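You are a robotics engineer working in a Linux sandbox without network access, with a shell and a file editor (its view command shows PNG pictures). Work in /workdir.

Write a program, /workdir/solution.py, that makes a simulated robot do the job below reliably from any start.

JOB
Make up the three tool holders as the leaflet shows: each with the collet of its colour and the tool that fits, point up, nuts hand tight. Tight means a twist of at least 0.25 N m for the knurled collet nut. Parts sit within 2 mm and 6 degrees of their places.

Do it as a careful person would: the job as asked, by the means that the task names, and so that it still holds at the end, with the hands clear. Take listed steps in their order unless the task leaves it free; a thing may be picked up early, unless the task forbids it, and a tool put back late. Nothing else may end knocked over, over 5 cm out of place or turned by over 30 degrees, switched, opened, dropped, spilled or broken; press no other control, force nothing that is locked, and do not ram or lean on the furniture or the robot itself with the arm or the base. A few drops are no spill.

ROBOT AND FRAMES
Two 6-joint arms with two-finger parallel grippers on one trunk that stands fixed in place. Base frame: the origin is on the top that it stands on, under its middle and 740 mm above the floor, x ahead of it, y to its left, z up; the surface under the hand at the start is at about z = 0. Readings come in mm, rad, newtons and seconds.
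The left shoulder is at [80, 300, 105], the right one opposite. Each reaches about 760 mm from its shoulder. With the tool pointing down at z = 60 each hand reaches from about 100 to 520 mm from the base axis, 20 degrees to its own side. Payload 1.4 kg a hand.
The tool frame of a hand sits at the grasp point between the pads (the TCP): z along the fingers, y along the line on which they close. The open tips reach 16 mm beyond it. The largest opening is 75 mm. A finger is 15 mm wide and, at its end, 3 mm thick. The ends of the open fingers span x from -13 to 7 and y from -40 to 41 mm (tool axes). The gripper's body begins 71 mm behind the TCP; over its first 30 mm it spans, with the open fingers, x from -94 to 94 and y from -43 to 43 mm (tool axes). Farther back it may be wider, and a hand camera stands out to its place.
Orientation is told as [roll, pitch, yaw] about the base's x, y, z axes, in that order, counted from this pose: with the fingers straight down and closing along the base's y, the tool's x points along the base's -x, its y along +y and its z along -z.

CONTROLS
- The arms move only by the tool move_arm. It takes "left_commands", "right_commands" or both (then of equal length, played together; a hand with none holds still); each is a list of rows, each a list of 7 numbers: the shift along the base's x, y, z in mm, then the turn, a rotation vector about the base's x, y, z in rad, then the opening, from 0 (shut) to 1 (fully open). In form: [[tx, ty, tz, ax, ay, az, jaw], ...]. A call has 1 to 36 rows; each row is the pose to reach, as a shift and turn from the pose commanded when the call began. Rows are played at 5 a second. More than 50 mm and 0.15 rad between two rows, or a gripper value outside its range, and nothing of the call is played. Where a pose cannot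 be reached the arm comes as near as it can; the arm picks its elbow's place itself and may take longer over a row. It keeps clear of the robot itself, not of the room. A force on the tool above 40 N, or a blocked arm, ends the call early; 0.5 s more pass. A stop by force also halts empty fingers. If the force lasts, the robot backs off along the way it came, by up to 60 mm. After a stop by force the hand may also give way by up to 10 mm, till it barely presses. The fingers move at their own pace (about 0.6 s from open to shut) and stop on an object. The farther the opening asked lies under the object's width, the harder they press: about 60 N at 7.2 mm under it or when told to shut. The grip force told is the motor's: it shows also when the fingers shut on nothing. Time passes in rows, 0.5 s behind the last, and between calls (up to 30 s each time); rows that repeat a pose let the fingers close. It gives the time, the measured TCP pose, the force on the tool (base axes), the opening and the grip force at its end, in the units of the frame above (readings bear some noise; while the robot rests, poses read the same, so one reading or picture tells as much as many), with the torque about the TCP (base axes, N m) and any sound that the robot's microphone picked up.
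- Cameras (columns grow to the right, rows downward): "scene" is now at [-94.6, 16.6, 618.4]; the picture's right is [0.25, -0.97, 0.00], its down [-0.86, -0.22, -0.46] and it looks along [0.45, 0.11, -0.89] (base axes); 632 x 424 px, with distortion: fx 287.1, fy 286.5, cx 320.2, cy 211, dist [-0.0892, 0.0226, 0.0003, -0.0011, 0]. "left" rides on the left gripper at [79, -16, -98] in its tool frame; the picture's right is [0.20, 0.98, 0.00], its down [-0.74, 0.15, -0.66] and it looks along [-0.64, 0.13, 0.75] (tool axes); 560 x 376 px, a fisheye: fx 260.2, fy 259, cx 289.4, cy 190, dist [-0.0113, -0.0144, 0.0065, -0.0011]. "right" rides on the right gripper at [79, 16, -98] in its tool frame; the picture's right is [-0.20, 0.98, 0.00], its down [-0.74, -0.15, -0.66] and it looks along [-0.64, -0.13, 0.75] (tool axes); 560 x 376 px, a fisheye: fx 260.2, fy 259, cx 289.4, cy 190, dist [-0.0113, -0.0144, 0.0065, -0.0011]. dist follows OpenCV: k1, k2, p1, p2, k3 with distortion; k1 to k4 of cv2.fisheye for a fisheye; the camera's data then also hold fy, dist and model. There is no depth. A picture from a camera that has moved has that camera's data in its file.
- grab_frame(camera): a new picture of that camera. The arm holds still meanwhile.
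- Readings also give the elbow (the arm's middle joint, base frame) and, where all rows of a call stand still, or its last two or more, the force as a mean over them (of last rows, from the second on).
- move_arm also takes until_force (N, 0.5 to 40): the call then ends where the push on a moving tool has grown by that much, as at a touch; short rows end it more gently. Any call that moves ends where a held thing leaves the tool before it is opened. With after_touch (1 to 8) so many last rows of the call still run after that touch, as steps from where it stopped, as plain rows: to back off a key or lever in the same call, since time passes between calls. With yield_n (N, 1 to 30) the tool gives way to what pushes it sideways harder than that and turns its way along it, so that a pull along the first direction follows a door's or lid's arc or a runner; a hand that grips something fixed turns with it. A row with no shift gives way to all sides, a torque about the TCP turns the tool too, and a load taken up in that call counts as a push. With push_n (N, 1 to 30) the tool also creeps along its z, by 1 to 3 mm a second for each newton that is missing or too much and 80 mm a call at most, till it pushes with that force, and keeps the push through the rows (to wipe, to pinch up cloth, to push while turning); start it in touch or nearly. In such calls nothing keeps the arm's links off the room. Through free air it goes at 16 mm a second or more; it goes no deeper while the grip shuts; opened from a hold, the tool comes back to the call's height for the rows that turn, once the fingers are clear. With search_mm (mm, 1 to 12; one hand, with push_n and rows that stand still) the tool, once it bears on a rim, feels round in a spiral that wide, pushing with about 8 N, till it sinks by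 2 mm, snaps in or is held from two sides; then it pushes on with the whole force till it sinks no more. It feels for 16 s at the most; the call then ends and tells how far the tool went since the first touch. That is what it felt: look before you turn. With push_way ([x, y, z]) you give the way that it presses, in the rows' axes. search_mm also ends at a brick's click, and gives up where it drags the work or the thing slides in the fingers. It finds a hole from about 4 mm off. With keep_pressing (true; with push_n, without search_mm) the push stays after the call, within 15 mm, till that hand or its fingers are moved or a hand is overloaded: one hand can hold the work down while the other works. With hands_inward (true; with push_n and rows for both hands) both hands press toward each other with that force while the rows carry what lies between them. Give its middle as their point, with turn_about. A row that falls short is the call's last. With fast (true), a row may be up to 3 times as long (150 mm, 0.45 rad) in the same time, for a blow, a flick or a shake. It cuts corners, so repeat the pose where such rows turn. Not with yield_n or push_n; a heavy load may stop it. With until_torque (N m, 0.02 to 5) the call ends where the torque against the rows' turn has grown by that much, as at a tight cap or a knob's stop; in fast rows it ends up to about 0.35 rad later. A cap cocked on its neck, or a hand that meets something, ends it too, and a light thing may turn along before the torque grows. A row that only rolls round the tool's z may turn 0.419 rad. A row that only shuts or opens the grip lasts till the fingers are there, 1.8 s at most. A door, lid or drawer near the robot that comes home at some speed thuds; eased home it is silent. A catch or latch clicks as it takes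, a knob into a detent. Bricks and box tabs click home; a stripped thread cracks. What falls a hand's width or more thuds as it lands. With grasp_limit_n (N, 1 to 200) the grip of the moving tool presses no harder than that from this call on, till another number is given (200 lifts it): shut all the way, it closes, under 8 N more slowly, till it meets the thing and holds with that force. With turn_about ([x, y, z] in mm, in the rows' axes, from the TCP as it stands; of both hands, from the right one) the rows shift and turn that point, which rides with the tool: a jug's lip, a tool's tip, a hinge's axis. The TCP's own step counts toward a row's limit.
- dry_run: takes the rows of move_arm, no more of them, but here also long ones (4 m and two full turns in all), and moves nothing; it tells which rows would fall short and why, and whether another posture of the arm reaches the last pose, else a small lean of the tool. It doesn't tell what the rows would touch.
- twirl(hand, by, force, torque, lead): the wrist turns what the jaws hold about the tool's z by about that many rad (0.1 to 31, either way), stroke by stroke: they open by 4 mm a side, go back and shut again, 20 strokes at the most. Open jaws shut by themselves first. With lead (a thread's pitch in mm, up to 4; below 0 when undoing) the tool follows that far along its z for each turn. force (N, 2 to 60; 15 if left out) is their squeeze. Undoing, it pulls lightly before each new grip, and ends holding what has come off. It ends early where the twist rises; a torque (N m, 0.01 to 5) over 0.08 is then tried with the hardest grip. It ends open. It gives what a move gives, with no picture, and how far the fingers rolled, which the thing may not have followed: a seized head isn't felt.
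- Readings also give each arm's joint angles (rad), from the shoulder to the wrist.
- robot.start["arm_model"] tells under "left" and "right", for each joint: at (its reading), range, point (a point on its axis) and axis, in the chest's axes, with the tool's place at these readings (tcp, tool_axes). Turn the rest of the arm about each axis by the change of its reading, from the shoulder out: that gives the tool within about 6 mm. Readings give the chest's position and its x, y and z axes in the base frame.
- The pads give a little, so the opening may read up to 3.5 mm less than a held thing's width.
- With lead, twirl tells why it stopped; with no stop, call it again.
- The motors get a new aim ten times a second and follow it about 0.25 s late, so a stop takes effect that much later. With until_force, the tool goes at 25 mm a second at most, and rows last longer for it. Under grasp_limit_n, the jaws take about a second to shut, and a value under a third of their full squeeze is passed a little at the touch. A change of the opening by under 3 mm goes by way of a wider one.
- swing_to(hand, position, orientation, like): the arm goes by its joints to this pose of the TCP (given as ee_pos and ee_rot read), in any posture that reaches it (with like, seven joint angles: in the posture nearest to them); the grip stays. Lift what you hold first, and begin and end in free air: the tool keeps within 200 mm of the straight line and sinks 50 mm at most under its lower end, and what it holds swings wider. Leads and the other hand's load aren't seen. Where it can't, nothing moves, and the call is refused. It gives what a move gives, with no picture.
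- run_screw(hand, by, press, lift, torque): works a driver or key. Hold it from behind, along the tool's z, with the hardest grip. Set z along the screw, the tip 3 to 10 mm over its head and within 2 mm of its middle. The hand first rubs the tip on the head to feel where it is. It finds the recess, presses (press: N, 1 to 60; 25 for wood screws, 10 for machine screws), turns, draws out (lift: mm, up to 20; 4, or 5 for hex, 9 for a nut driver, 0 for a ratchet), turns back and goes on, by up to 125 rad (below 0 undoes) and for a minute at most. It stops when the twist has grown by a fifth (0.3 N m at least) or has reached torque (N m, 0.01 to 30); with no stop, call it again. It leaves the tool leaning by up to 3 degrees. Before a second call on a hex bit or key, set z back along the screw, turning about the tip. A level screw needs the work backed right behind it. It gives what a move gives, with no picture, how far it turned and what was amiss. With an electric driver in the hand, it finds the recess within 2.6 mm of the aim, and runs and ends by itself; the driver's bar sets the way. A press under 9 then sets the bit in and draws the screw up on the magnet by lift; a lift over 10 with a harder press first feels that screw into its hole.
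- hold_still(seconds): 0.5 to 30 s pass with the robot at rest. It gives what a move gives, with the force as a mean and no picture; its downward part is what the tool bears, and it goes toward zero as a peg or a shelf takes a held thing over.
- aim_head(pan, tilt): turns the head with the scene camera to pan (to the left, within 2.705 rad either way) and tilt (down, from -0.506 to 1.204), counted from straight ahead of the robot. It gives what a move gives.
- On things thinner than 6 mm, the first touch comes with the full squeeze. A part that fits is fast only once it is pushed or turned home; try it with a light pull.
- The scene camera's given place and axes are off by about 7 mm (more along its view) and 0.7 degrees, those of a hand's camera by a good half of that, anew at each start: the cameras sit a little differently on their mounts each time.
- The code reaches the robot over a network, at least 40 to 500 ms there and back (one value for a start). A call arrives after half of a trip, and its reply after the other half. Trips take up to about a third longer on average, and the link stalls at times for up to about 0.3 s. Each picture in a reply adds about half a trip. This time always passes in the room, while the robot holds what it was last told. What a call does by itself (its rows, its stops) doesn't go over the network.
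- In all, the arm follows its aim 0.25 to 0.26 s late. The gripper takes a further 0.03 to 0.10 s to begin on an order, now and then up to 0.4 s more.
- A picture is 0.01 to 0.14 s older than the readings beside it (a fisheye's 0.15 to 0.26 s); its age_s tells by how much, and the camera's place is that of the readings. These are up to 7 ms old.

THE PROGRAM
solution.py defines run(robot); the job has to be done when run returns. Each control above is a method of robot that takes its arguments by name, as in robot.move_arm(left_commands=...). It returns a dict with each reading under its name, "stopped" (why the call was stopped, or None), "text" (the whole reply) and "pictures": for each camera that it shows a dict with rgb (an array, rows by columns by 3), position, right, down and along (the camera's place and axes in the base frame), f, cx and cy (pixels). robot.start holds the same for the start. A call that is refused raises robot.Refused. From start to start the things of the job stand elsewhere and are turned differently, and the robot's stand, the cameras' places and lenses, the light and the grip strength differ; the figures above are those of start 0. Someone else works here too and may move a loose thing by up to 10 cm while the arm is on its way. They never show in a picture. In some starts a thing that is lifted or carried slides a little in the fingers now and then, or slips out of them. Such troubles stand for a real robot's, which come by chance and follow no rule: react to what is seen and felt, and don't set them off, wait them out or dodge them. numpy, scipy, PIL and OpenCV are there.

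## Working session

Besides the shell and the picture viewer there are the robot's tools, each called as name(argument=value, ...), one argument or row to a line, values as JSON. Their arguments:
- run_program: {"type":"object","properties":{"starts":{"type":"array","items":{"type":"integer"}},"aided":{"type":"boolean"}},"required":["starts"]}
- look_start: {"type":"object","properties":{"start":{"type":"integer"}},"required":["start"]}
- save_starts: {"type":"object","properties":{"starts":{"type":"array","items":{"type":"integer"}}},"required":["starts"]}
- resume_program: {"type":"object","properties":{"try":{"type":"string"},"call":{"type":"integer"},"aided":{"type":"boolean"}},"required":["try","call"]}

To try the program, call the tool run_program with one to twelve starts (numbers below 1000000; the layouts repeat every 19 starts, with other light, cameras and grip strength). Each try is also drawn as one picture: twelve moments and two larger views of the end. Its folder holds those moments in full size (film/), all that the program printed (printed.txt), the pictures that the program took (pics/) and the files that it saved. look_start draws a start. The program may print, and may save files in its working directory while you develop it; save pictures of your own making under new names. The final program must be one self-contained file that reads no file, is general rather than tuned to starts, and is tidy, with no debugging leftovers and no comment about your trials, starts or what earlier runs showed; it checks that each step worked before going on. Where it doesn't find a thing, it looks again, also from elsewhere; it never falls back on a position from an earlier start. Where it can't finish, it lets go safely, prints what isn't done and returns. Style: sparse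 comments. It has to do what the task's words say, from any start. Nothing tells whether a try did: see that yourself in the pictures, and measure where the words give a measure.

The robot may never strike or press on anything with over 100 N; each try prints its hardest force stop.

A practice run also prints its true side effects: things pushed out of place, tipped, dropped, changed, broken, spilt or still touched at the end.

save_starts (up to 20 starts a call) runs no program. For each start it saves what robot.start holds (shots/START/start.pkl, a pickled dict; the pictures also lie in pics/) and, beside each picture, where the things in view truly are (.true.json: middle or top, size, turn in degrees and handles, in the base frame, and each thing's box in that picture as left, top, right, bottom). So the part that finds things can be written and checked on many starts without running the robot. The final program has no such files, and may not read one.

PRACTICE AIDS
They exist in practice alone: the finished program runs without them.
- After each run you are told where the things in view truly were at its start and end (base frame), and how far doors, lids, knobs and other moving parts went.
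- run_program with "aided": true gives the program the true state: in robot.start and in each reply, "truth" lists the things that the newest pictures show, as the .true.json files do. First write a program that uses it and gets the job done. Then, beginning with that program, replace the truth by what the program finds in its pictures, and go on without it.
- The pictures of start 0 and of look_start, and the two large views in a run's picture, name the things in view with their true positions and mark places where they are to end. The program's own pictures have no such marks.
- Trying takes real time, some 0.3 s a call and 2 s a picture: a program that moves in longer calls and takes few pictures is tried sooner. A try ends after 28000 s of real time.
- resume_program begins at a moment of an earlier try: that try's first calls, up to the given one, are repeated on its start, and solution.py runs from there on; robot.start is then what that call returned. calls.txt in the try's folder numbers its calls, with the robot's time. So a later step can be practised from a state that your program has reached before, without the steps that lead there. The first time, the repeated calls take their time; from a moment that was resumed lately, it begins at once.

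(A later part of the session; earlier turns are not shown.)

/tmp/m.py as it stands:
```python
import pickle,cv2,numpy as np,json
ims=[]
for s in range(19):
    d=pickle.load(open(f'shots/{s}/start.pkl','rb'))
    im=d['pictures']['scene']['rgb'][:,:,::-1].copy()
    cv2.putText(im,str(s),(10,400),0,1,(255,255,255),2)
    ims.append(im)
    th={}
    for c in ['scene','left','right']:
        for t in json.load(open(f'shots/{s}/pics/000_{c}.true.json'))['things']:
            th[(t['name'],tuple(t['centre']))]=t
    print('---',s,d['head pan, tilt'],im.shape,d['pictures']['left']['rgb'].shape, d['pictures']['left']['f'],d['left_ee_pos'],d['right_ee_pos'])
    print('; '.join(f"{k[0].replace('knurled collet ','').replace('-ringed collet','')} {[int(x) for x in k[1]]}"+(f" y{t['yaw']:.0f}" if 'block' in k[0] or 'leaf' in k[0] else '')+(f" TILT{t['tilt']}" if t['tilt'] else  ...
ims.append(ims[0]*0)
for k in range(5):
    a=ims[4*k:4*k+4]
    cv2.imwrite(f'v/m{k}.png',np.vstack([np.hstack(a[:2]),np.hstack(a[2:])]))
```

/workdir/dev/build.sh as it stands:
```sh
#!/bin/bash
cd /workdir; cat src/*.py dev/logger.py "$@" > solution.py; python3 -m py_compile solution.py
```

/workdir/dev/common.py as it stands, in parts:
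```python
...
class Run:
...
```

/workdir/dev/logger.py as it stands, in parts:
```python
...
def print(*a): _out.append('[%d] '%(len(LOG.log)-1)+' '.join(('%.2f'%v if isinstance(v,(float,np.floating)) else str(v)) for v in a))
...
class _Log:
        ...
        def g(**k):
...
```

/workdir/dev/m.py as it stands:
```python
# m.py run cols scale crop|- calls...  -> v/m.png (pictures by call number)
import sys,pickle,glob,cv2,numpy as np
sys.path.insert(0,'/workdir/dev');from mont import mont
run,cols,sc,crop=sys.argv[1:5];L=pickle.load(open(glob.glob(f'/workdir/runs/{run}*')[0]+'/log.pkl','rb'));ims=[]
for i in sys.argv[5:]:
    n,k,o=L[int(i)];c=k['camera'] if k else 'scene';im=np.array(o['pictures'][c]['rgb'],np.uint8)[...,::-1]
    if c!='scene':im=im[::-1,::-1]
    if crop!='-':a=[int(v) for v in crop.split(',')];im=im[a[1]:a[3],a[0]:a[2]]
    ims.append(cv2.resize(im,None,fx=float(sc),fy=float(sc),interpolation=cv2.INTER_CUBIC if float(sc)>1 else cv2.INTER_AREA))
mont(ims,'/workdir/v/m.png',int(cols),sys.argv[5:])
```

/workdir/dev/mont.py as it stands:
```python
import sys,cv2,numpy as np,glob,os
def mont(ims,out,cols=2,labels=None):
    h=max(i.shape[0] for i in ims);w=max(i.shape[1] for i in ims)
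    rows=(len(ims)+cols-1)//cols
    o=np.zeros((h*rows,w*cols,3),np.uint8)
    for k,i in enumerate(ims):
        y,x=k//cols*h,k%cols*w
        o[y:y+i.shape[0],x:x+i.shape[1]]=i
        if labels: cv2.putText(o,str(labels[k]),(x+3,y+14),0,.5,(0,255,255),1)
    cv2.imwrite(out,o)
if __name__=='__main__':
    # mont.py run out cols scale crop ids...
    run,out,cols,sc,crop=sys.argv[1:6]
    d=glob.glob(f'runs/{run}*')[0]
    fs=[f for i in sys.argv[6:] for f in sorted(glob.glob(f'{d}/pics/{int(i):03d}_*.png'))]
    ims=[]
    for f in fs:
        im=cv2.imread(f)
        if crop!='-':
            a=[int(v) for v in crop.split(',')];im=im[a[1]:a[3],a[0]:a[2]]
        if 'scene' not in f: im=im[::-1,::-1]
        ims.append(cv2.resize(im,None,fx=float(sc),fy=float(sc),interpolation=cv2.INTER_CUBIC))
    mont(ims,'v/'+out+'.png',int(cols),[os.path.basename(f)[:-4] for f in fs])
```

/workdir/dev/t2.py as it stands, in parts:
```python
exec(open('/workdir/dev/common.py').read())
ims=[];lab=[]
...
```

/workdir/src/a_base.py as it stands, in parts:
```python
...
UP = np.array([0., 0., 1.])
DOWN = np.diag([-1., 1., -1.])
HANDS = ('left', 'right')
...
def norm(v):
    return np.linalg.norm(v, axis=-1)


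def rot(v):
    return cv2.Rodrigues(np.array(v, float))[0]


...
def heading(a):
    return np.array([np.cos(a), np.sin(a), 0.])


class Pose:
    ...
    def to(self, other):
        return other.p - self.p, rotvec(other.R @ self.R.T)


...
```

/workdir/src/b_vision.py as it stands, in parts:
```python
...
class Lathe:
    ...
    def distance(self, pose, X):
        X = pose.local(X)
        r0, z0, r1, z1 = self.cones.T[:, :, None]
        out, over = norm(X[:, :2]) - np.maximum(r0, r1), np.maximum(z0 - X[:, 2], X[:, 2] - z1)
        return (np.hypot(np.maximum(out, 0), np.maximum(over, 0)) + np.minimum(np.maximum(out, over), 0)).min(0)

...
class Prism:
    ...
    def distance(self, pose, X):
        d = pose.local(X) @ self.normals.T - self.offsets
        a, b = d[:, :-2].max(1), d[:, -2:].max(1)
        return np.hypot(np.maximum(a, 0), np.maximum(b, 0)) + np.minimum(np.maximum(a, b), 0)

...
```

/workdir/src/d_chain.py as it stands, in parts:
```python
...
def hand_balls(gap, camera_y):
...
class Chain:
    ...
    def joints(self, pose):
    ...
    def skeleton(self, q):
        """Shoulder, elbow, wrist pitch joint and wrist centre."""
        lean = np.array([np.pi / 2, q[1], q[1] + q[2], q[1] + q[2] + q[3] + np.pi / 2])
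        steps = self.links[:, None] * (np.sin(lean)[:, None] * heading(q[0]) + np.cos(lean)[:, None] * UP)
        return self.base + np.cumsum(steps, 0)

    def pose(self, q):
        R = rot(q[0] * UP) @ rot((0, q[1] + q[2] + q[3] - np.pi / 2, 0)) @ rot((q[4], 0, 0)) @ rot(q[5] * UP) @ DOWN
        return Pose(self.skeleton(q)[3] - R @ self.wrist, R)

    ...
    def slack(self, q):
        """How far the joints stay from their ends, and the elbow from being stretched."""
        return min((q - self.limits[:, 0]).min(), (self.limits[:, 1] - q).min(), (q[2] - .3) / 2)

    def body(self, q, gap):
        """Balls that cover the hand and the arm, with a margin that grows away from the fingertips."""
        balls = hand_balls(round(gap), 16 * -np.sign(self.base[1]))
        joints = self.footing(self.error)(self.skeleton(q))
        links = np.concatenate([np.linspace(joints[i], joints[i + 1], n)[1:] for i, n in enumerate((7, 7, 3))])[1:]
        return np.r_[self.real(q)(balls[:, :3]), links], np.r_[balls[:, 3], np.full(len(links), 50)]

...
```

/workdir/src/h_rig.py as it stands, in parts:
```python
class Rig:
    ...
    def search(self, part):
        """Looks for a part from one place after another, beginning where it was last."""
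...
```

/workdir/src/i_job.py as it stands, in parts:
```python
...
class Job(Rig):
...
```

```bash
cd /workdir && grep -v -E '^\[[0-9]+\] (look|glance)' runs/011_start8/log.txt | awk -F'[][]' '$2>=182' | cut -c1-200 | head -120
```

```text
[182] PLAN tool for the yellow holder 2.00 left 1.00 -2.30 [ 157.44 -316.11    4.97] None
[189] measure tool for the yellow holder 0.35 [ 0.35 -0.2  -0.  ] err [ 0.  -0.9 -0.5] true [163, -320, 41] tilt 0
[196] measure tool for the yellow holder 0.47 [-0.01 -0.01 -0.  ] err [-1.2 -1.6 -0.4] true [163, -320, 41] tilt 1
[199] regard 0.44 0.49 [-0.06  0.44 -0.01] [-5.05 -0.03 -8.62] 3.50  err [ 0.   0.1 12.6] true [298, -106, 145] tilt 2
[212] regard 0.40 0.46 [ 0.01 -0.09 -0.  ] [ -0.45  -0.11 -10.5 ] 0.99 SLID err [-0.2 -0.   2. ] true [315, -100, 148] tilt 4
[222] regard 0.48 0.49 [ 0.01 -0.06  0.  ] [ 0.55  0.   -2.93] -0.29  err [0.3 0.2 2. ] true [307, -99, 146] tilt 3
[230] regard 0.48 0.49 [-0.01 -0.07 -0.01] [ 0.83  0.01 -0.36] -0.99  err [0.3 0.1 1.7] true [308, -101, 150] tilt 4
[236] regard 0.48 0.48 [-0.   -0.04 -0.  ] [ 0.5   0.   -0.15] -0.63  err [ 0.3 -0.4  1.3] true [310, -99, 150] tilt 3
[237] sank (0, 0) [  2.6   -5.23 109.5 ] [-1.4  0.6  4.7]
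[238] regard 0.51 0.51 [-0.01  0.19 -0.  ] [-1.74  0.01 -2.97] 1.40  err [ 2.  -3.2  1.6] true [311, -101, 146] tilt 1
[249] regard 0.48 0.52 [-0.02  0.11 -0.01] [-0.76  0.02 -2.96] 0.79  err [ 1.8 -3.1  1.9] true [308, -96, 148] tilt 3
[259] regard 0.51 0.55 [0.02 0.05 0.01] [-0.19  0.03 -2.92] 0.22  err [ 2.  -2.8  1.9] true [307, -97, 149] tilt 3
[263] regard 0.48 0.56 [0.02 0.02 0.  ] [ 0.31  0.04 -3.37] 0.04 SLID err [ 2.2 -3.  -2.1] true [308, -98, 151] tilt 3
[268] regard 0.54 0.55 [0.05 0.03 0.02] [ 0.59  0.07 -0.03] -0.25  err [ 2.7 -3.  -0.7] true [308, -97, 152] tilt 3
[269] sank (0, 0) [  2.61  -3.54 102.12] [ 0.8 -0.7  0.6]
[270] regard 0.53 0.53 [ 0.02 -0.01  0.01] [ 0.19  0.02 -2.88] 0.44  err [ 2.5 -3.4 -2. ] true [310, -100, 141] tilt 1
[277] regard 0.56 0.56 [0.04 0.04 0.02] [ 0.64  0.09 -0.14] -0.43  err [ 2.1 -2.8 -1.1] true [308, -98, 153] tilt 3
[286] regard 0.58 0.58 [0.05 0.04 0.02] [ 0.55  0.07 -0.14] -0.25  err [ 2.7 -3.  -1.5] true [308, -98, 154] tilt 3
[287] sank (1.2, 0) [ 2.17 -3.98 95.88] [-0.6 -0.5  2.6]
[288] regard 0.52 0.53 [ 0.02 -0.03  0.01] [ 0.34  0.02 -2.81] 0.19  err [ 2.6 -3.8 -1.2] true [310, -100, 134] tilt 2
[293] check tool for the yellow holder 0.47 [0.06 0.03 1.24] err [0.1 0.  1.2] true [310, -100, 114] tilt 0
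[294] PLAN tool for the blue holder 0.18 right 0.35 -1.47 [ 168.49 -370.94    3.78] None
[301] measure tool for the blue holder 0.45 [ 0.02  0.11 -0.01] err [-1.8 -0.1  1.7] true [174, -372, 46] tilt 0
[304] measure tool for the blue holder 0.54 [-0.3  -0.04 -0.  ] err [-1.  -0.1  1.5] true [173, -372, 46] tilt 1
[307] regard 0.50 0.50 [ 0.02 -0.47  0.01] [-1.24 -0.15  3.23] 0.56  err [-2.5 -0.5  4.2] true [310, -203, 161] tilt 1
[314] regard 0.53 0.60 [ 0.07 -0.1   0.01] [-0.68 -0.03 -3.43] 0.99  err [-3.1 -0.8  3.6] true [313, -199, 153] tilt 1
[315] sank (0, 0) [  3.96   2.32 114.43] [-1.6 -1.2 12.5]
[316] regard 0.55 0.56 [-0.01 -0.2  -0.01] [ 1.22 -0.16 -1.84] -1.89  err [-2.  -1.1  4.4] true [314, -198, 152] tilt 4
[324] regard 0.59 0.62 [ 0.11 -0.09  0.01] [-0.18 -0.03  0.42] 1.59  err [-2.  -0.5  3.7] true [313, -199, 153] tilt 1
[328] regard 0.62 0.66 [ 0.08 -0.02  0.  ] [-0.24 -0.01  0.54] 2.16  err [-1.6 -0.8  3.7] true [312, -199, 153] tilt 1
[329] sank (0, 0) [  1.2    0.88 114.02] [-2.1 -1.4 11.6]
[330] regard 0.60 0.64 [ 0.07 -0.05  0.01] [ 1.34 -0.1  -1.67] -0.54  err [-1.6 -0.3  4.2] true [311, -200, 152] tilt 3
[341] regard 0.64 0.67 [-0.04  0.01 -0.02] [ 1.88 -0.11 -2.87] -1.29  err [-2.3 -0.5  3.6] true [315, -199, 153] tilt 1
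[345] regard 0.61 0.64 [ 0.08 -0.01  0.  ] [ 0.07 -0.02 -0.02] 1.34  err [-1.6 -1.   3.7] true [313, -199, 153] tilt 1
[346] sank (1.2, 0) [  4.56   1.61 114.41] [-1.8 -1.2 12.4]
[347] regard 0.54 0.61 [-0.01 -0.23 -0.  ] [-0.57 -0.1  -1.69] 0.42 SLID err [-1.3 -0.1  2.5] true [313, -200, 152] tilt 2
[353] regard 0.59 0.62 [ 0.02 -0.1   0.  ] [-0.32 -0.03 -1.69] 0.87  err [-2.  -0.   2.6] true [311, -201, 153] tilt 2
[363] regard 0.62 0.63 [ 0.11 -0.01  0.02] [-0.27  0.   -2.07] 1.28  err [-1.1 -0.2  2.5] true [310, -201, 154] tilt 2
[366] regard 0.63 0.63 [ 0.03 -0.    0.  ] [-0.34 -0.   -2.29] 1.44  err [-1.5  0.   2.6] true [311, -201, 154] tilt 1
[368] regard 0.64 0.62 [ 0.02 -0.05 -0.  ] [-0.58 -0.01 -2.18] 1.53  err [-1.6  0.   2.7] true [311, -201, 154] tilt 1
[369] sank (-1.2, 0) [-0.43  0.02 92.89] [1.9 1.2 0.7]
[370] regard 0.59 0.73 [0.05 0.09 0.  ] [ 1.21 -0.06  6.  ] 0.80 SLID err [0.5 0.5 8.4] true [311, -200, 132] tilt 2
[375] check tool for the blue holder 0.56 [ 0.09 -0.19 -0.  ] err [ 0.1 -0.2 -0.5] true [310, -200, 119] tilt 0
[376] PLAN nut 0.27 right 0.35 1.26 [157.16 146.45   0.2 ] None
[383] measure nut 0.74 [-0.13 -0.14  0.43] err [-0.   0.7 -0.1] true [162, 141, 11] tilt 0
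[386] measure nut 0.81 [-0.55 -0.17 -0.01] err [-0.6  0.5 -0.1] true [162, 141, 11] tilt 0
[389] regard 0.75 0.75 [0.06 0.07 0.  ] [ 0.22  0.03 -0.1 ] -0.09  err [-1.  -0.5  0.2] true [306, -98, 177] tilt 0
[396] regard 0.78 0.79 [ 0.03 -0.   -0.03] [ 0.2  -0.01 -0.21] 0.15  err [-0.5  0.3  0.1] true [311, -101, 112] tilt 1
[397] sank (0, 0) [-0.78  0.72 94.97] [1.4 1.4 0.7]
[398] regard 0.75 0.78 [ 0.06 -0.03 -0.03] [ 0.17 -0.01 -0.26] 0.48  err [-0.2  0.1  0.1] true [310, -100, 106] tilt 0
[402] check nut 0.72 [ 0.12  0.19 -0.05] err [ 0.1  0.2 -0.1] true [310, -100, 106] tilt 0
[402] strokes right 0.00 2.45 -0.35
[404] check nut 0.50 [-0.08  0.25 -0.37] err [-0.1  0.3 -0.4] true [310, -100, 106] tilt 0
[409] stroke 2.80 False [3.1 2.1 2.9] [0.12 0.07 0.11] [ 1.61 -0.08 93.82]
[415] stroke 5.59 False [-0.1  0.5  1.1] [ 0.2  -0.04  0.07] [ 1.21 -0.13 92.79]
[420] stroke 8.38 False [2.  1.9 3.7] [-0.19  0.11  0.09] [ 0.04  0.52 94.34]
[425] stroke 11.16 False [-0.4 -0.2 -0.5] [ 0.43 -0.14  0.04] [ 1.05  0.1  91.23]
[430] stroke 13.95 False [0.9 0.1 1.6] [0.18 0.08 0.13] [ 0.68  0.31 91.34]
[435] stroke 16.73 False [1.1 0.6 0.5] [ 0.22 -0.01  0.04] [ 0.98  0.09 90.78]
[440] stroke 19.52 False [4.2 2.7 4.5] [-0.39  0.26  0.13] [ 0.16  0.32 90.58]
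[445] stroke 22.30 False [0.2 0.3 1.5] [ 0.39 -0.46  0.05] [ 0.45  0.18 89.11]
[450] stroke 25.08 False [2.2 1.  1.7] [ 0.26 -0.07  0.03] [ 0.5   0.28 89.76]
[455]   > stopped in row 22 (right hand): the held thing left the tool; the commanded pose is now the measured one
[458] TROUBLE nut yellow stopped in row 22 (right hand): the held thing left the tool; the commanded pose is now the measured one
[458] strokes right 0.00 2.45 -0.35
[460] check nut 0.58 [ 0.1   0.5  -0.76] err [ 0.1  0.5 -0.7] true [310, -100, 100] tilt 0
[469]   > stopped in row 6 (right hand): the torque grew by the amount asked; the commanded pose is now the measured one
[469] stroke 0.29 True [1.4 2.  1.7] [-0.14  0.22 -0.14] [-2.98  4.97 89.3 ]
[470]   twist 0.01 2.13 2.15 [-1.5  1.1  2.3] [-0.15  0.09  0.01]
[471]   twist 0.28 2.10 2.15 [-1.3  0.8  1.1] [-0.11  0.18  0.28]
[472]   twist 0.54 2.07 2.15 [-1.5 -0.9  0.2] [0.01 0.05 0.54]
[473]   twist 0.79 2.04 2.14 [0.  0.4 1.6] [0.15 0.13 0.79]
[478] check nut 0.52 [-0.08  0.48 -0.18] err [-0.1  0.5 -0.2] true [310, -100, 100] tilt 0
[479] PLAN nut 0.34 right 0.35 -0.21 [ 441.56 -353.36    0.01] None
[486] measure nut 0.72 [-0.27  0.56  0.79] err [-0.2 -1.   2. ] true [444, -359, 11] tilt 0
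[493] measure nut 0.77 [-0.68 -1.94  0.34] err [ 0.1 -1.   2.3] true [443, -361, 11] tilt 0
[496] regard 0.74 0.73 [0.06 0.   0.03] [0.23 0.   0.07] -0.55  err [-1.2  0.5  0.9] true [312, -204, 181] tilt 0
[506] regard 0.72 0.72 [-0.02  0.01 -0.08] [ 0.65 -0.02 -0.58] -0.17  err [-0.3 -0.1  0.1] true [310, -200, 115] tilt 0
[507] sank (0, 0) [-0.57  0.25 94.73] [0.8 0.7 5.7]
[508] regard 0.70 0.72 [ 0.13 -0.04 -0.  ] [ 0.61 -0.05 -0.46] 0.24  err [-0.3 -0.   0.1] true [310, -200, 106] tilt 0
[512] check nut 0.69 [ 0.32  0.2  -0.51] err [ 0.3  0.2 -0.5] true [310, -200, 106] tilt 0
[512] strokes right 0.00 1.71 -1.09
[514] check nut 0.57 [ 0.28  0.24 -1.3 ] err [ 0.3  0.2 -1.3] true [310, -200, 106] tilt 0
[519] stroke 2.78 False [2.2 1.9 2.6] [ 0.05 -0.11  0.04] [ 0.11  2.35 94.27]
[526] stroke 5.56 False [ 1.   0.  -0.1] [ 0.3  -0.47  0.05] [-0.14  3.02 92.79]
[531] stroke 8.34 False [-0.1  2.1  1.5] [ 0.07 -0.4   0.05] [ 0.23  2.39 92.46]
[536] stroke 11.12 False [1.  1.6 1.2] [ 0.11 -0.19  0.09] [ 0.21  2.55 92.53]
[541] stroke 13.91 False [-0.4 -0.4  1. ] [ 0.21 -0.31  0.09] [ 0.13  2.61 91.37]
[546]   > stopped in row 25 (right hand): the torque grew by the amount asked; the commanded pose is now the measured one
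[546] stroke 16.32 True [-1.8  0.4 -0.9] [-0.19  0.19 -0.04] [-1.28  2.92 91.03]
[547]   twist 0.07 -0.73 -0.71 [-0.6  2.   0.5] [-0.08  0.01  0.07]
[548]   twist 0.08 -0.76 -0.73 [-1.5 -0.2  0.6] [ 0.16 -0.36  0.07]
[549]   twist 0.05 -0.79 -0.76 [2.9 1.6 3.2] [0.08 0.01 0.07]
[550]   twist 0.09 -0.82 -0.79 [-1.1  1.1 -0.2] [-0.12  0.08  0.09]
[551]   twist 0.05 -0.85 -0.82 [-2.2  0.9  0. ] [ 0.15 -0.31  0.04]
[552]   twist 0.04 -0.88 -0.85 [-0.7 -0.8  2. ] [ 0.35 -0.45  0.04]
[553]   twist 0.03 -0.91 -0.87 [ 0.3  0.2 -0.3] [ 0.26 -0.45  0.03]
[554]   twist 0.03 -0.94 -0.91 [-1.3  0.2  1.1] [ 0.18 -0.4   0.02]
[555]   twist 0.03 -0.97 -0.93 [0.2 0.3 0.1] [ 0.27 -0.54  0.03]
[556]   twist 0.03 -1.00 -0.97 [-1.2  0.2  0.2] [ 0.22 -0.47  0.02]
[557]   twist 0.03 -1.03 -1.00 [-0.1  1.6  1.1] [ 0.18 -0.49  0.03]
[558]   twist 0.08 -1.06 -1.02 [0.3 0.9 1. ] [ 0.09 -0.43  0.08]
[559]   twist 0.11 -1.09 -1.06 [0.8 0.3 1.8] [-0.07 -0.12  0.11]
[560]   twist 0.06 -1.12 -1.08 [-0.7  1.9  0.1] [ 0.25 -0.49  0.06]
[561]   twist 0.05 -1.15 -1.11 [0.5 0.2 0.8] [ 0.25 -0.5   0.05]
[562]   twist 0.07 -1.18 -1.14 [-0.7  0.8  0.7] [ 0.34 -0.65  0.07]
[563]   twist 0.07 -1.21 -1.17 [-1.6 -1.2  0.2] [ 0.32 -0.75  0.06]
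[564]   twist 0.04 -1.24 -1.20 [-0.1  1.4  0.4] [ 0.22 -0.67  0.04]
[569] stroke 19.11 False [ 0.5 -1.   0.6] [ 0.52 -0.59  0.06] [-0.23  2.77 90.17]
[574] stroke 21.89 False [0.2 1.8 0.4] [ 0.2  -0.36  0.04] [-0.26  2.93 89.17]
[580] stroke 24.69 False [3.  0.7 0.6] [0.21 0.   0.1 ] [-0.47  3.09 87.66]
[585]   > stopped in row 6 (right hand): the torque grew by the amount asked; the commanded pose is now the measured one
[585] stroke 25.12 True [ 1.8  0.4 -0.6] [0.   0.16 0.  ] [-0.72 -1.22 88.55]
[586]   twist 0.26 1.25 1.28 [-3.3  0.4 -0.5] [-0.24 -0.31  0.27]
[587]   twist 0.29 1.22 1.27 [-1.5 -0.3  0. ] [-0.17 -0.09  0.3 ]
[588]   twist 0.48 1.19 1.26 [-1.1 -1.3 -0.3] [-0.01  0.38  0.48]
[589]   twist 0.52 1.16 1.23 [-2.7 -1.4 -0.6] [-0.02  0.    0.53]
[590]   twist 0.58 1.13 1.21 [-0.1 -1.3 -0.5] [0.01 0.36 0.58]
[591]   twist 0.73 1.10 1.19 [-1.1 -0.7  0.8] [0.02 0.25 0.73]
[596] check nut 0.63 [ 0.4   0.19 -1.41] err [ 0.4  0.2 -1.4] true [310, -200, 100] tilt 0
```

```bash
cd /workdir && python3 dev/m.py 011_start8 4 2.2 170,60,390,330 196 199 304 307
```

```text
(no output)
```

View /workdir/v/m.png

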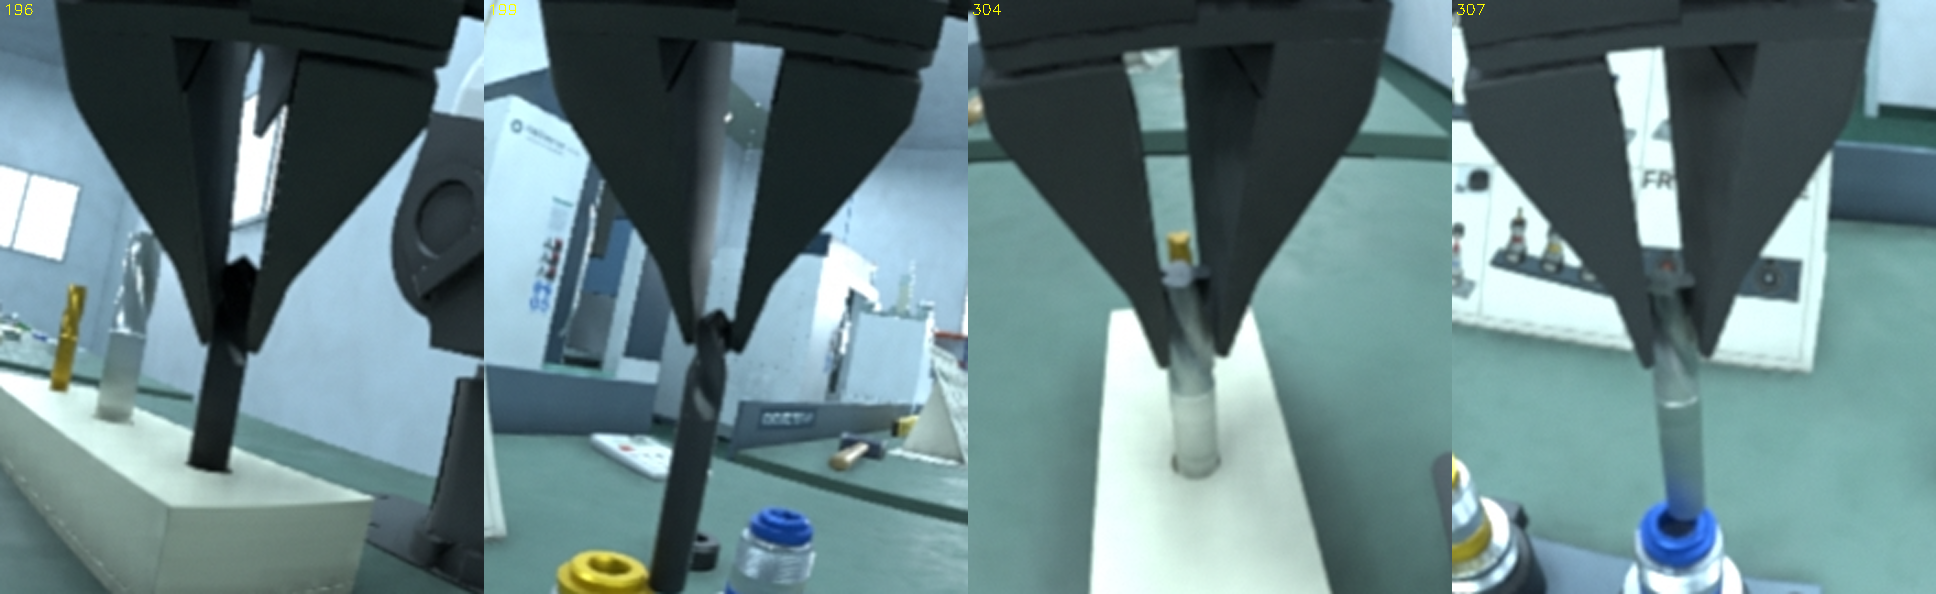

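```bash
cd /workdir && cat > /tmp/x.py <<'E'
def _run(robot):
    job=Job(robot);LOG.job=None;rng=np.random.default_rng(1)
    for arm in job.arms:
        n=0
        while n<170:
            yaw=rng.uniform(-1.6,1.6);r=rng.uniform(70,190)
            R=rot(rng.uniform(-np.pi,np.pi)*UP)@rot((0,-rng.uniform(-.4,1.),0))@DOWN
            q=arm.joints(Pose(arm.base*(1,1,0)+r*heading(yaw)+UP*rng.uniform(20,140),R))
            if arm.slack(q)<.03 or abs(q[4])>1.2 or norm(arm.pose(q).p[:2]-arm.base[:2]-r*heading(yaw)[:2])>1:continue
            n+=1
            mid=q.copy();mid[1:4]=arm.q[1:4]
            path=list(np.linspace(arm.q,mid,7)[1:])+list(mid+(q-mid)*np.linspace(0,1,31)[1:,None]**.6)
            rows=[np.r_[(*arm.aim.to(arm.pose(p)),.35)].tolist() for p in path]
            try:o=robot.dry_run(**{arm.name+'_commands':rows})
            except robot.Refused as e:continue
            LOG.extra.append((arm.name,path,o['text']))
    for e in LOG.extra[:12]:_bi.print(e[2][:300])
E
dev/build.sh /tmp/x.py
```

```text
(no output)
```

run_program(
  starts=[9],
  aided=true,
)

```text
start 9: the program ran to its end; ended at 35 s after 340 calls; force stops 0; side effects: none; picture: runs/013_start9/film.png
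truly, at the start (base frame, mm): red-ringed collet middle [154.0, 238.0, 17.0], turned -108.0 degrees; thin end mill middle [194.0, -392.0, 37.0], turned -72.0 degrees; yellow-ringed collet middle [317.0, 185.0, 17.0], turned 157.0 degrees; spotting drill middle [160.0, -285.0, 41.0], turned -72.0 degrees; blue-ringed collet middle [120.0, -106.0, 17.0], turned 175.0 degrees; knurled collet nut middle [397.0, 154.0, 11.0], turned 88.0 degrees; knurled collet nut middle [339.0, 76.0, 11.0], turned 180.0 degrees; knurled collet nut middle [394.0, -207.0, 11.0], turned 156.0 degrees; collet block middle [235.0, 190.0, 9.0], turned -90.0 degrees; leaflet middle [553.0, -119.0, 133.0], turned -86.0 degrees; tool block middle [177.0, -338.0, 13.0], turned -72.0 degrees; magnifying glass middle [620.0, 360.0, 9.0], turned -70.0 degrees; calculator middle [620.0, -580.0, 10.0], turned -102.0 degrees
truly, at the end (base frame, mm): red-ringed collet middle [154.0, 238.0, 17.0], turned -108.0 degrees; thin end mill middle [194.0, -392.0, 37.0], turned -72.0 degrees; yellow-ringed collet middle [317.0, 185.0, 17.0], turned 157.0 degrees; spotting drill middle [160.0, -285.0, 41.0], turned -72.0 degrees; blue-ringed collet middle [120.0, -106.0, 17.0], turned 175.0 degrees; knurled collet nut middle [397.0, 154.0, 11.0], turned 88.0 degrees; knurled collet nut middle [339.0, 76.0, 11.0], turned 180.0 degrees; knurled collet nut middle [394.0, -207.0, 11.0], turned 156.0 degrees; collet block middle [235.0, 190.0, 9.0], turned -90.0 degrees; leaflet middle [553.0, -119.0, 133.0], turned -86.0 degrees; tool block middle [177.0, -338.0, 13.0], turned -72.0 degrees; magnifying glass middle [620.0, 360.0, 9.0], turned -70.0 degrees; calculator middle [620.0, -580.0, 10.0], turned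 -102.0 degrees
left hand would fall short: row 31, 32, 33, 34, 35, 36 (row 31: the arm would meet the robot's body; short by 6.0 mm and 0.017 rad; no clear posture reaches the last pose from here; it does with the tool turned by [-0.052, 0.244, -0.07] rad about the base axes)
left hand would fall short: row 30, 31, 32, 33, 34, 35, 36 (row 30: the arm would meet the robot's body; short by 4.0 mm and 0.0 rad; no clear posture reaches the last pose from here; it does with the tool turned by [-0.419, 0.297, 0.052] rad about the base axes)
left hand would fall short: row 27, 28, 29, 30, 31, 32, 33, 34, 35, 36 (row 27: the arm would meet the robot's body; short by 7.0 mm and 0.0 rad; no clear posture reaches the last pose from here)
every row is in reach
every row is in reach
left hand would fall short: row 35, 36 (row 35: the arm would meet the robot's body; short by 5.0 mm and 0.0 rad; no clear posture reaches the last pose from here)
every row is in reach
left hand would fall short: row 34, 35, 36 (row 34: the arm would meet the robot's body; short by 9.0 mm and 0.017 rad; no clear posture reaches the last pose from here; it does with the tool turned by [-0.384, 0.297, 0.192] rad about the base axes)
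left hand would fall short: row 32, 33, 34, 35, 36 (row 32: the arm would meet the robot's body; short by 4.0 mm and 0.0 rad; no clear posture reaches the last pose from here)
left hand would fall short: row 6, 7, 8, 9, 10, 11, 12, 13, 14, 15, 16, 17, 18, 19, 20, 21, 22, 23, 24, 25, 26, 27, 28, 29, 30, 31, 32, 33, 34, 35, 36 (row 6: the arm would meet the robot's body; short by 12.0 mm and 0.017 rad; another posture of the arm reaches the last pose)
every row is in reach
left hand would fall short: row 30, 31, 32, 33, 34, 35, 36 (row 30: the arm would meet the robot's body; short by 7.0 mm and 0.0 rad; no clear posture reaches the last pose from here)
```

```bash
cd /workdir && cat > dev/t3.py <<'E'
exec(open('/workdir/dev/common.py').read())
import re
R=Run('013_start9')
class F:start=R.L[0][2]
J=Job(F);D=[];why={}
for name,path,text in R.extra:
    a=J.arms[HANDS.index(name)];m=re.search(r'\(row (\d+): ([^;]*)',text)
    if m:
        why[m[2]]=why.get(m[2],0)+1
        if 'body' not in m[2]:continue
        k=int(m[1])-1
        D.append((a,path[k],1))
        if k>8:D.append((a,path[k-2],0))
    else:D.append((a,path[-1],0))
print(why)
pickle.dump([(a.name,q,y) for a,q,y in D],open('/tmp/self.pkl','wb'))
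def seg(X,a,b):
    t=np.clip((X-a)@(b-a)/((b-a)@(b-a)),0,1);return norm(X-a-t[:,None]*(b-a))
rows=[]
for a,q,y in D:
    P=a.pose(q);B=hand_balls(26,16*-np.sign(a.base[1]));X=P(B[:,:3]);r=B[:,3];sk=a.skeleton(q)
    own=np.r_[np.linspace(sk[0],sk[1],6)[:4],[a.base*(1,1,.4)]]
    d=norm(X[:,None]-own)-r[:,None];i,j=np.unravel_index(d.argmin(),d.shape)
    rows.append((y,d.min()-49,i-len(B),j,*q))
rows=np.array(rows)
for y in (0,1):print(y,np.percentile(rows[rows[:,0]==y,1],[0,2,10,25,50,75,90,98,100]))
bad=rows[rows[:,0]==1];print(bad[np.argsort(-bad[:,1])][:25])
for key in sorted(set(map(tuple,bad[:,2:4]))):
    s=bad[(bad[:,2:4]==key).all(1),1];print(key,B[int(key[0])],len(s),s.min().round(),np.median(s).round(),s.max().round())
E
python3 dev/t3.py
```

```text
{"the arm would meet the robot's body": 164, 'joint 6 at its end (1 is at the shoulder)': 2, 'joint 4 at its end (1 is at the shoulder)': 2, 'joint 4, 6 at its end (1 is at the shoulder)': 1}
0 [-19.42 -16.13  -8.06   2.    24.14  40.37  65.14  82.05 160.1 ]
1 [-25.25 -24.24 -20.03 -13.74   7.87  13.8  105.92 180.33 196.16]
[[  1.   196.16 -21.     3.     2.05   0.46   1.04   0.1   -0.64  -1.63]
 [  1.   192.1   -7.     3.    -2.16   0.44   1.09   0.05   0.73   1.93]
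 [  1.   183.53 -22.     3.    -1.54   0.44   1.09   0.05   0.45   0.98]
 [  1.   181.44 -26.     3.     1.62   0.46   1.04   0.1   -0.42  -1.05]
 [  1.   177.15  -4.     3.    -1.89   0.44   1.09   0.05   0.17  -1.08]
 [  1.   169.97 -26.     3.     1.76   0.23   1.3    0.05  -0.37  -1.38]
 [  1.   167.9   -4.     3.     1.56   0.46   1.04   0.1   -0.43  -0.84]
 [  1.   160.48  -4.     3.    -1.97   0.44   1.09   0.05   0.27  -0.93]
 [  1.   155.99  -4.     3.    -1.93   0.44   1.09   0.05   0.24  -0.89]
 [  1.   153.49  -4.     3.    -1.71   0.44   1.09   0.05   0.45   0.69]
 [  1.   149.   -11.     3.     1.55   0.04   1.49   0.07  -0.25  -1.77]
 [  1.   143.73  -4.     3.     1.82   0.46   1.04   0.1   -0.08   0.82]
 [  1.   140.81  -4.     3.    -1.92   0.44   1.09   0.05   0.26  -0.75]
 [  1.   135.43  -4.     3.    -1.72   0.44   1.09   0.05   0.5    0.53]
 [  1.   126.12  -4.     3.    -1.82   0.44   1.09   0.05   0.14  -0.62]
 [  1.   119.61  -7.     1.    -1.42  -0.07   1.8   -0.11   0.23   1.88]
 [  1.   105.94  -4.     3.     1.75   0.46   1.04   0.1   -0.1    0.39]
 [  1.   105.89  -4.     3.    -1.75   0.44   1.09   0.05   0.06  -0.34]
 [  1.    98.44  -4.     3.    -1.6    0.19   1.35   0.06   0.05  -0.62]
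 [  1.    91.3   -4.     3.    -1.63   0.39   1.19   0.05   0.04  -0.09]
 [  1.    76.47  -4.     2.     1.58   0.11   1.5   -0.08   0.02   0.17]
 [  1.    75.07  -4.     3.     1.56  -0.01   1.46   0.04   0.12   0.45]
 [  1.    44.56 -22.     0.     1.57  -0.19   2.14  -0.25  -0.11   0.64]
 [  1.    28.82  -4.     1.    -1.22  -0.09   2.15  -0.18   0.16  -0.44]
 [  1.    23.36 -26.     0.    -1.14  -0.55   2.17  -0.08  -0.27  -1.38]]
(np.float64(-103.0), np.float64(0.0)) [ 5.16 15.22  8.    2.51] 1 19.0 19.0 19.0
(np.float64(-95.0), np.float64(0.0)) [ 4.6  15.95  1.    3.17] 1 14.0 14.0 14.0
(np.float64(-78.0), np.float64(0.0)) [  3.05 -18.49 -16.     5.3 ] 2 4.0 8.0 12.0
(np.float64(-68.0), np.float64(0.0)) [  1.46 -20.78 -26.     7.42] 2 6.0 11.0 16.0
(np.float64(-63.0), np.float64(0.0)) [-16.79  20.78 -26.     7.42] 1 14.0 14.0 14.0
(np.float64(-58.0), np.float64(0.0)) [ -0.73 -23.37 -37.    10.05] 3 1.0 7.0 17.0
(np.float64(-57.0), np.float64(0.0)) [ -0.73  23.37 -37.    10.05] 3 -1.0 8.0 15.0
(np.float64(-53.0), np.float64(0.0)) [-21.55  23.37 -37.    10.05] 1 14.0 14.0 14.0
(np.float64(-48.0), np.float64(0.0)) [ -3.4  -26.2  -48.    12.75] 8 -4.0 13.0 16.0
(np.float64(-47.0), np.float64(0.0)) [ -3.4   26.2  -48.    12.75] 2 10.0 13.0 16.0
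(np.float64(-45.0), np.float64(0.0)) [-15.5   26.2  -48.    12.75] 1 12.0 12.0 12.0
(np.float64(-44.0), np.float64(0.0)) [-27.6  -26.2  -48.    12.75] 1 11.0 11.0 11.0
(np.float64(-43.0), np.float64(0.0)) [-27.6   26.2  -48.    12.75] 1 11.0 11.0 11.0
(np.float64(-42.0), np.float64(0.0)) [-39.7  -26.2  -48.    12.75] 1 13.0 13.0 13.0
(np.float64(-40.0), np.float64(0.0)) [-51.8  -26.2  -48.    12.75] 4 9.0 10.0 14.0
(np.float64(-39.0), np.float64(0.0)) [-51.8   26.2  -48.    12.75] 3 9.0 10.0 12.0
(np.float64(-26.0), np.float64(0.0)) [-10. -30. -82.  25.] 12 -4.0 11.0 23.0
(np.float64(-26.0), np.float64(3.0)) [-10. -30. -82.  25.] 2 170.0 176.0 181.0
(np.float64(-22.0), np.float64(0.0)) [-10.  30. -82.  25.] 13 -5.0 10.0 45.0
(np.float64(-22.0), np.float64(3.0)) [-10.  30. -82.  25.] 1 184.0 184.0 184.0
(np.float64(-21.0), np.float64(3.0)) [-33. -30. -82.  25.] 1 196.0 196.0 196.0
(np.float64(-17.0), np.float64(0.0)) [-33.  30. -82.  25.] 2 8.0 10.0 12.0
(np.float64(-16.0), np.float64(0.0)) [-56. -30. -82.  25.] 4 8.0 11.0 20.0
(np.float64(-12.0), np.float64(0.0)) [-56.  30. -82.  25.] 1 12.0 12.0 12.0
(np.float64(-11.0), np.float64(0.0)) [-78. -30. -82.  25.] 5 7.0 10.0 12.0
(np.float64(-11.0), np.float64(3.0)) [-78. -30. -82.  25.] 1 149.0 149.0 149.0
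(np.float64(-7.0), np.float64(0.0)) [-78.  30. -82.  25.] 3 7.0 8.0 12.0
(np.float64(-7.0), np.float64(1.0)) [-78.  30. -82.  25.] 1 120.0 120.0 120.0
(np.float64(-7.0), np.float64(3.0)) [-78.  30. -82.  25.] 1 192.0 192.0 192.0
(np.float64(-4.0), np.float64(0.0)) [  80.   16. -100.   24.] 30 -18.0 -13.0 11.0
(np.float64(-4.0), np.float64(1.0)) [  80.   16. -100.   24.] 30 -25.0 -18.0 29.0
(np.float64(-4.0), np.float64(2.0)) [  80.   16. -100.   24.] 8 -25.0 -22.0 76.0
(np.float64(-4.0), np.float64(3.0)) [  80.   16. -100.   24.] 14 75.0 138.0 177.0
```

```bash
cd /workdir && cat >> dev/t3.py <<'E'
print('-----')
from scipy.optimize import minimize
G=[]
for a,q,y in D:
    P=a.pose(q);B=hand_balls(26,16*-np.sign(a.base[1]));X=P(B[:,:3]);r=B[:,3];sk=a.skeleton(q)
    a.error[:]=0;XX,rr=a.body(q,26)
    post=min((t.shape.distance(t.pose,XX)-rr).min() for t in J.scene.fixed[:2])
    G.append((a,X,r,sk,y,post,q))
def room(p,g):
    a,X,r,sk,y,post,q=g
    out=heading(q[0])
    d1=seg(X,a.base*(1,1,0),a.base*(1,1,0)+UP*p[2])-p[0]
    d2=seg(X,sk[0],sk[1])-p[1]
    d3=norm(X-sk[0])-p[3]
    rr=r.copy();rr[-4]=p[4]
    return (np.minimum(np.minimum(d1,d2),d3)-rr).min()
H=[g for g in G if g[6][0]*np.sign(g[0].base[1])>-1.1]
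f=lambda p:sum(np.logaddexp(0,np.clip(room(p,g)/2*(1 if g[4] else -1),-50,6)) for g in H)
p=minimize(f,[60,30,100,60,24],method='Powell').x;print(p,f(p))
for y in (0,1):print(y,np.percentile([room(p,g) for g in H if g[4]==y],[0,2,10,25,50,75,90,98,100]))
print('inward')
for y in (0,1):print(y,np.sort([min(room(p,g),g[5]) for g in G if g[4]==y and g[6][0]*np.sign(g[0].base[1])<=-1.1]).round())
E
python3 dev/t3.py | sed -n '/-----/,$p'
```

```text
-----
[ 62.88  52.56 115.77  62.45   1.43] 172.09273756511737
0 [-16.54  -8.33  -0.82   6.92  13.57  34.48  55.02  75.53  84.76]
1 [-25.93 -19.05 -12.43  -7.51  -3.51  -0.93   2.11  10.93  31.11]
inward
0 [-13.  -8.  -5.  -4.   0.   2.   4.   6.   7.   8.  10.  13.  14.  15.  19.  19.  20.  22.  22.  27.  28.  31.  32.  38.  40.  40.  49.  51.  58.  61.  78.]
1 [-57. -56. -39. -23. -16. -16. -13. -10.  -9.  -9.  -7.  -5.  -4.  -2.  -1.  -0.   5.   6.   7.   7.   8.   9.  11.  19.  19.  20.  21.  28.  40.  44.  48.  58.]
```

```bash
cd /workdir && cat >> dev/t3.py <<'E'
print('=====')
from scipy.optimize import differential_evolution
def feats(g):
    a,X,r,sk,y,post,q=g
    Y=(X-a.base*(1,1,0))@rot(q[0]*UP)
    return Y,r,seg(X,sk[0],sk[1]),X-a.base*(1,1,0)
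F_=[feats(g) for g in H];Y=np.array([f[0] for f in F_]);rr=F_[0][1];D2=np.array([f[2] for f in F_]);W=np.array([f[3] for f in F_]);lab=np.array([g[4] for g in H])
def rooms(p):
    out,over=norm(Y[...,:2]-(p[3],0))-p[0],Y[...,2]-p[2]
    d1=np.hypot(np.maximum(out,0),np.maximum(over,0))+np.minimum(np.maximum(out,over),0)
    r=rr.copy();r[-4]=p[4]
    return (np.minimum(d1,D2-p[1])-r).min(1)
f=lambda p:np.logaddexp(0,np.clip(rooms(p)/2*(2*lab-1),-50,6)).sum()
p=differential_evolution(f,[(40,90),(20,60),(60,200),(0,30),(0,30)],seed=0,maxiter=40,popsize=10).x;print(p,f(p))
for y in (0,1):print(y,np.percentile(rooms(p)[lab==y],[0,2,10,25,50,75,90,98,100]))
o=np.argsort(-rooms(p)*lab)[:8]
for i in o:print(rooms(p)[i],H[i][6],H[i][0].name,H[i][0].pose(H[i][6]).p)
print(J.arms[0].links)
E
python3 dev/t3.py | sed -n '/=====/,$p'
```

```text
=====
[ 44.31  49.19 145.27  30.     5.64] 161.53096879977429
0 [-14.06  -6.98   0.04   6.04  13.12  34.36  54.66  73.21  87.49]
1 [-24.23 -18.31  -9.87  -7.12  -3.79  -0.61   2.5   12.23  38.38]
38.37754779871007 [ 1.57 -0.19  2.14 -0.25 -0.11  0.64] left [105.51 436.56  40.56]
30.104581159428605 [-1.22 -0.09  2.15 -0.18  0.16 -0.44] right [ 141.67 -389.47   37.67]
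14.915622896146374 [ 0.68 -0.39  2.25 -0.22  0.17 -1.13] left [115.12 430.85  47.5 ]
10.589120766334275 [ 1.04 -0.54  2.19 -0.18  0.05  0.46] left [130.47 398.13  66.99]
7.811029255326872 [ 0.59 -0.71  2.48 -0.72 -0.56 -0.69] left [247.08 348.84  40.85]
7.698183415991135 [ 1.1  -0.1   2.12 -0.16  0.13 -0.36] left [ 78.57 416.94  42.45]
6.356800012083076 [ 0.94 -0.5   1.99  0.15 -0.07  0.74] left [149.57 352.59 121.98]
6.137957069870183 [-0.95 -0.54  2.18 -0.05 -0.44 -1.61] left [113.53 173.08  71.23]
[ 20.   264.05 252.25  73.98]
```

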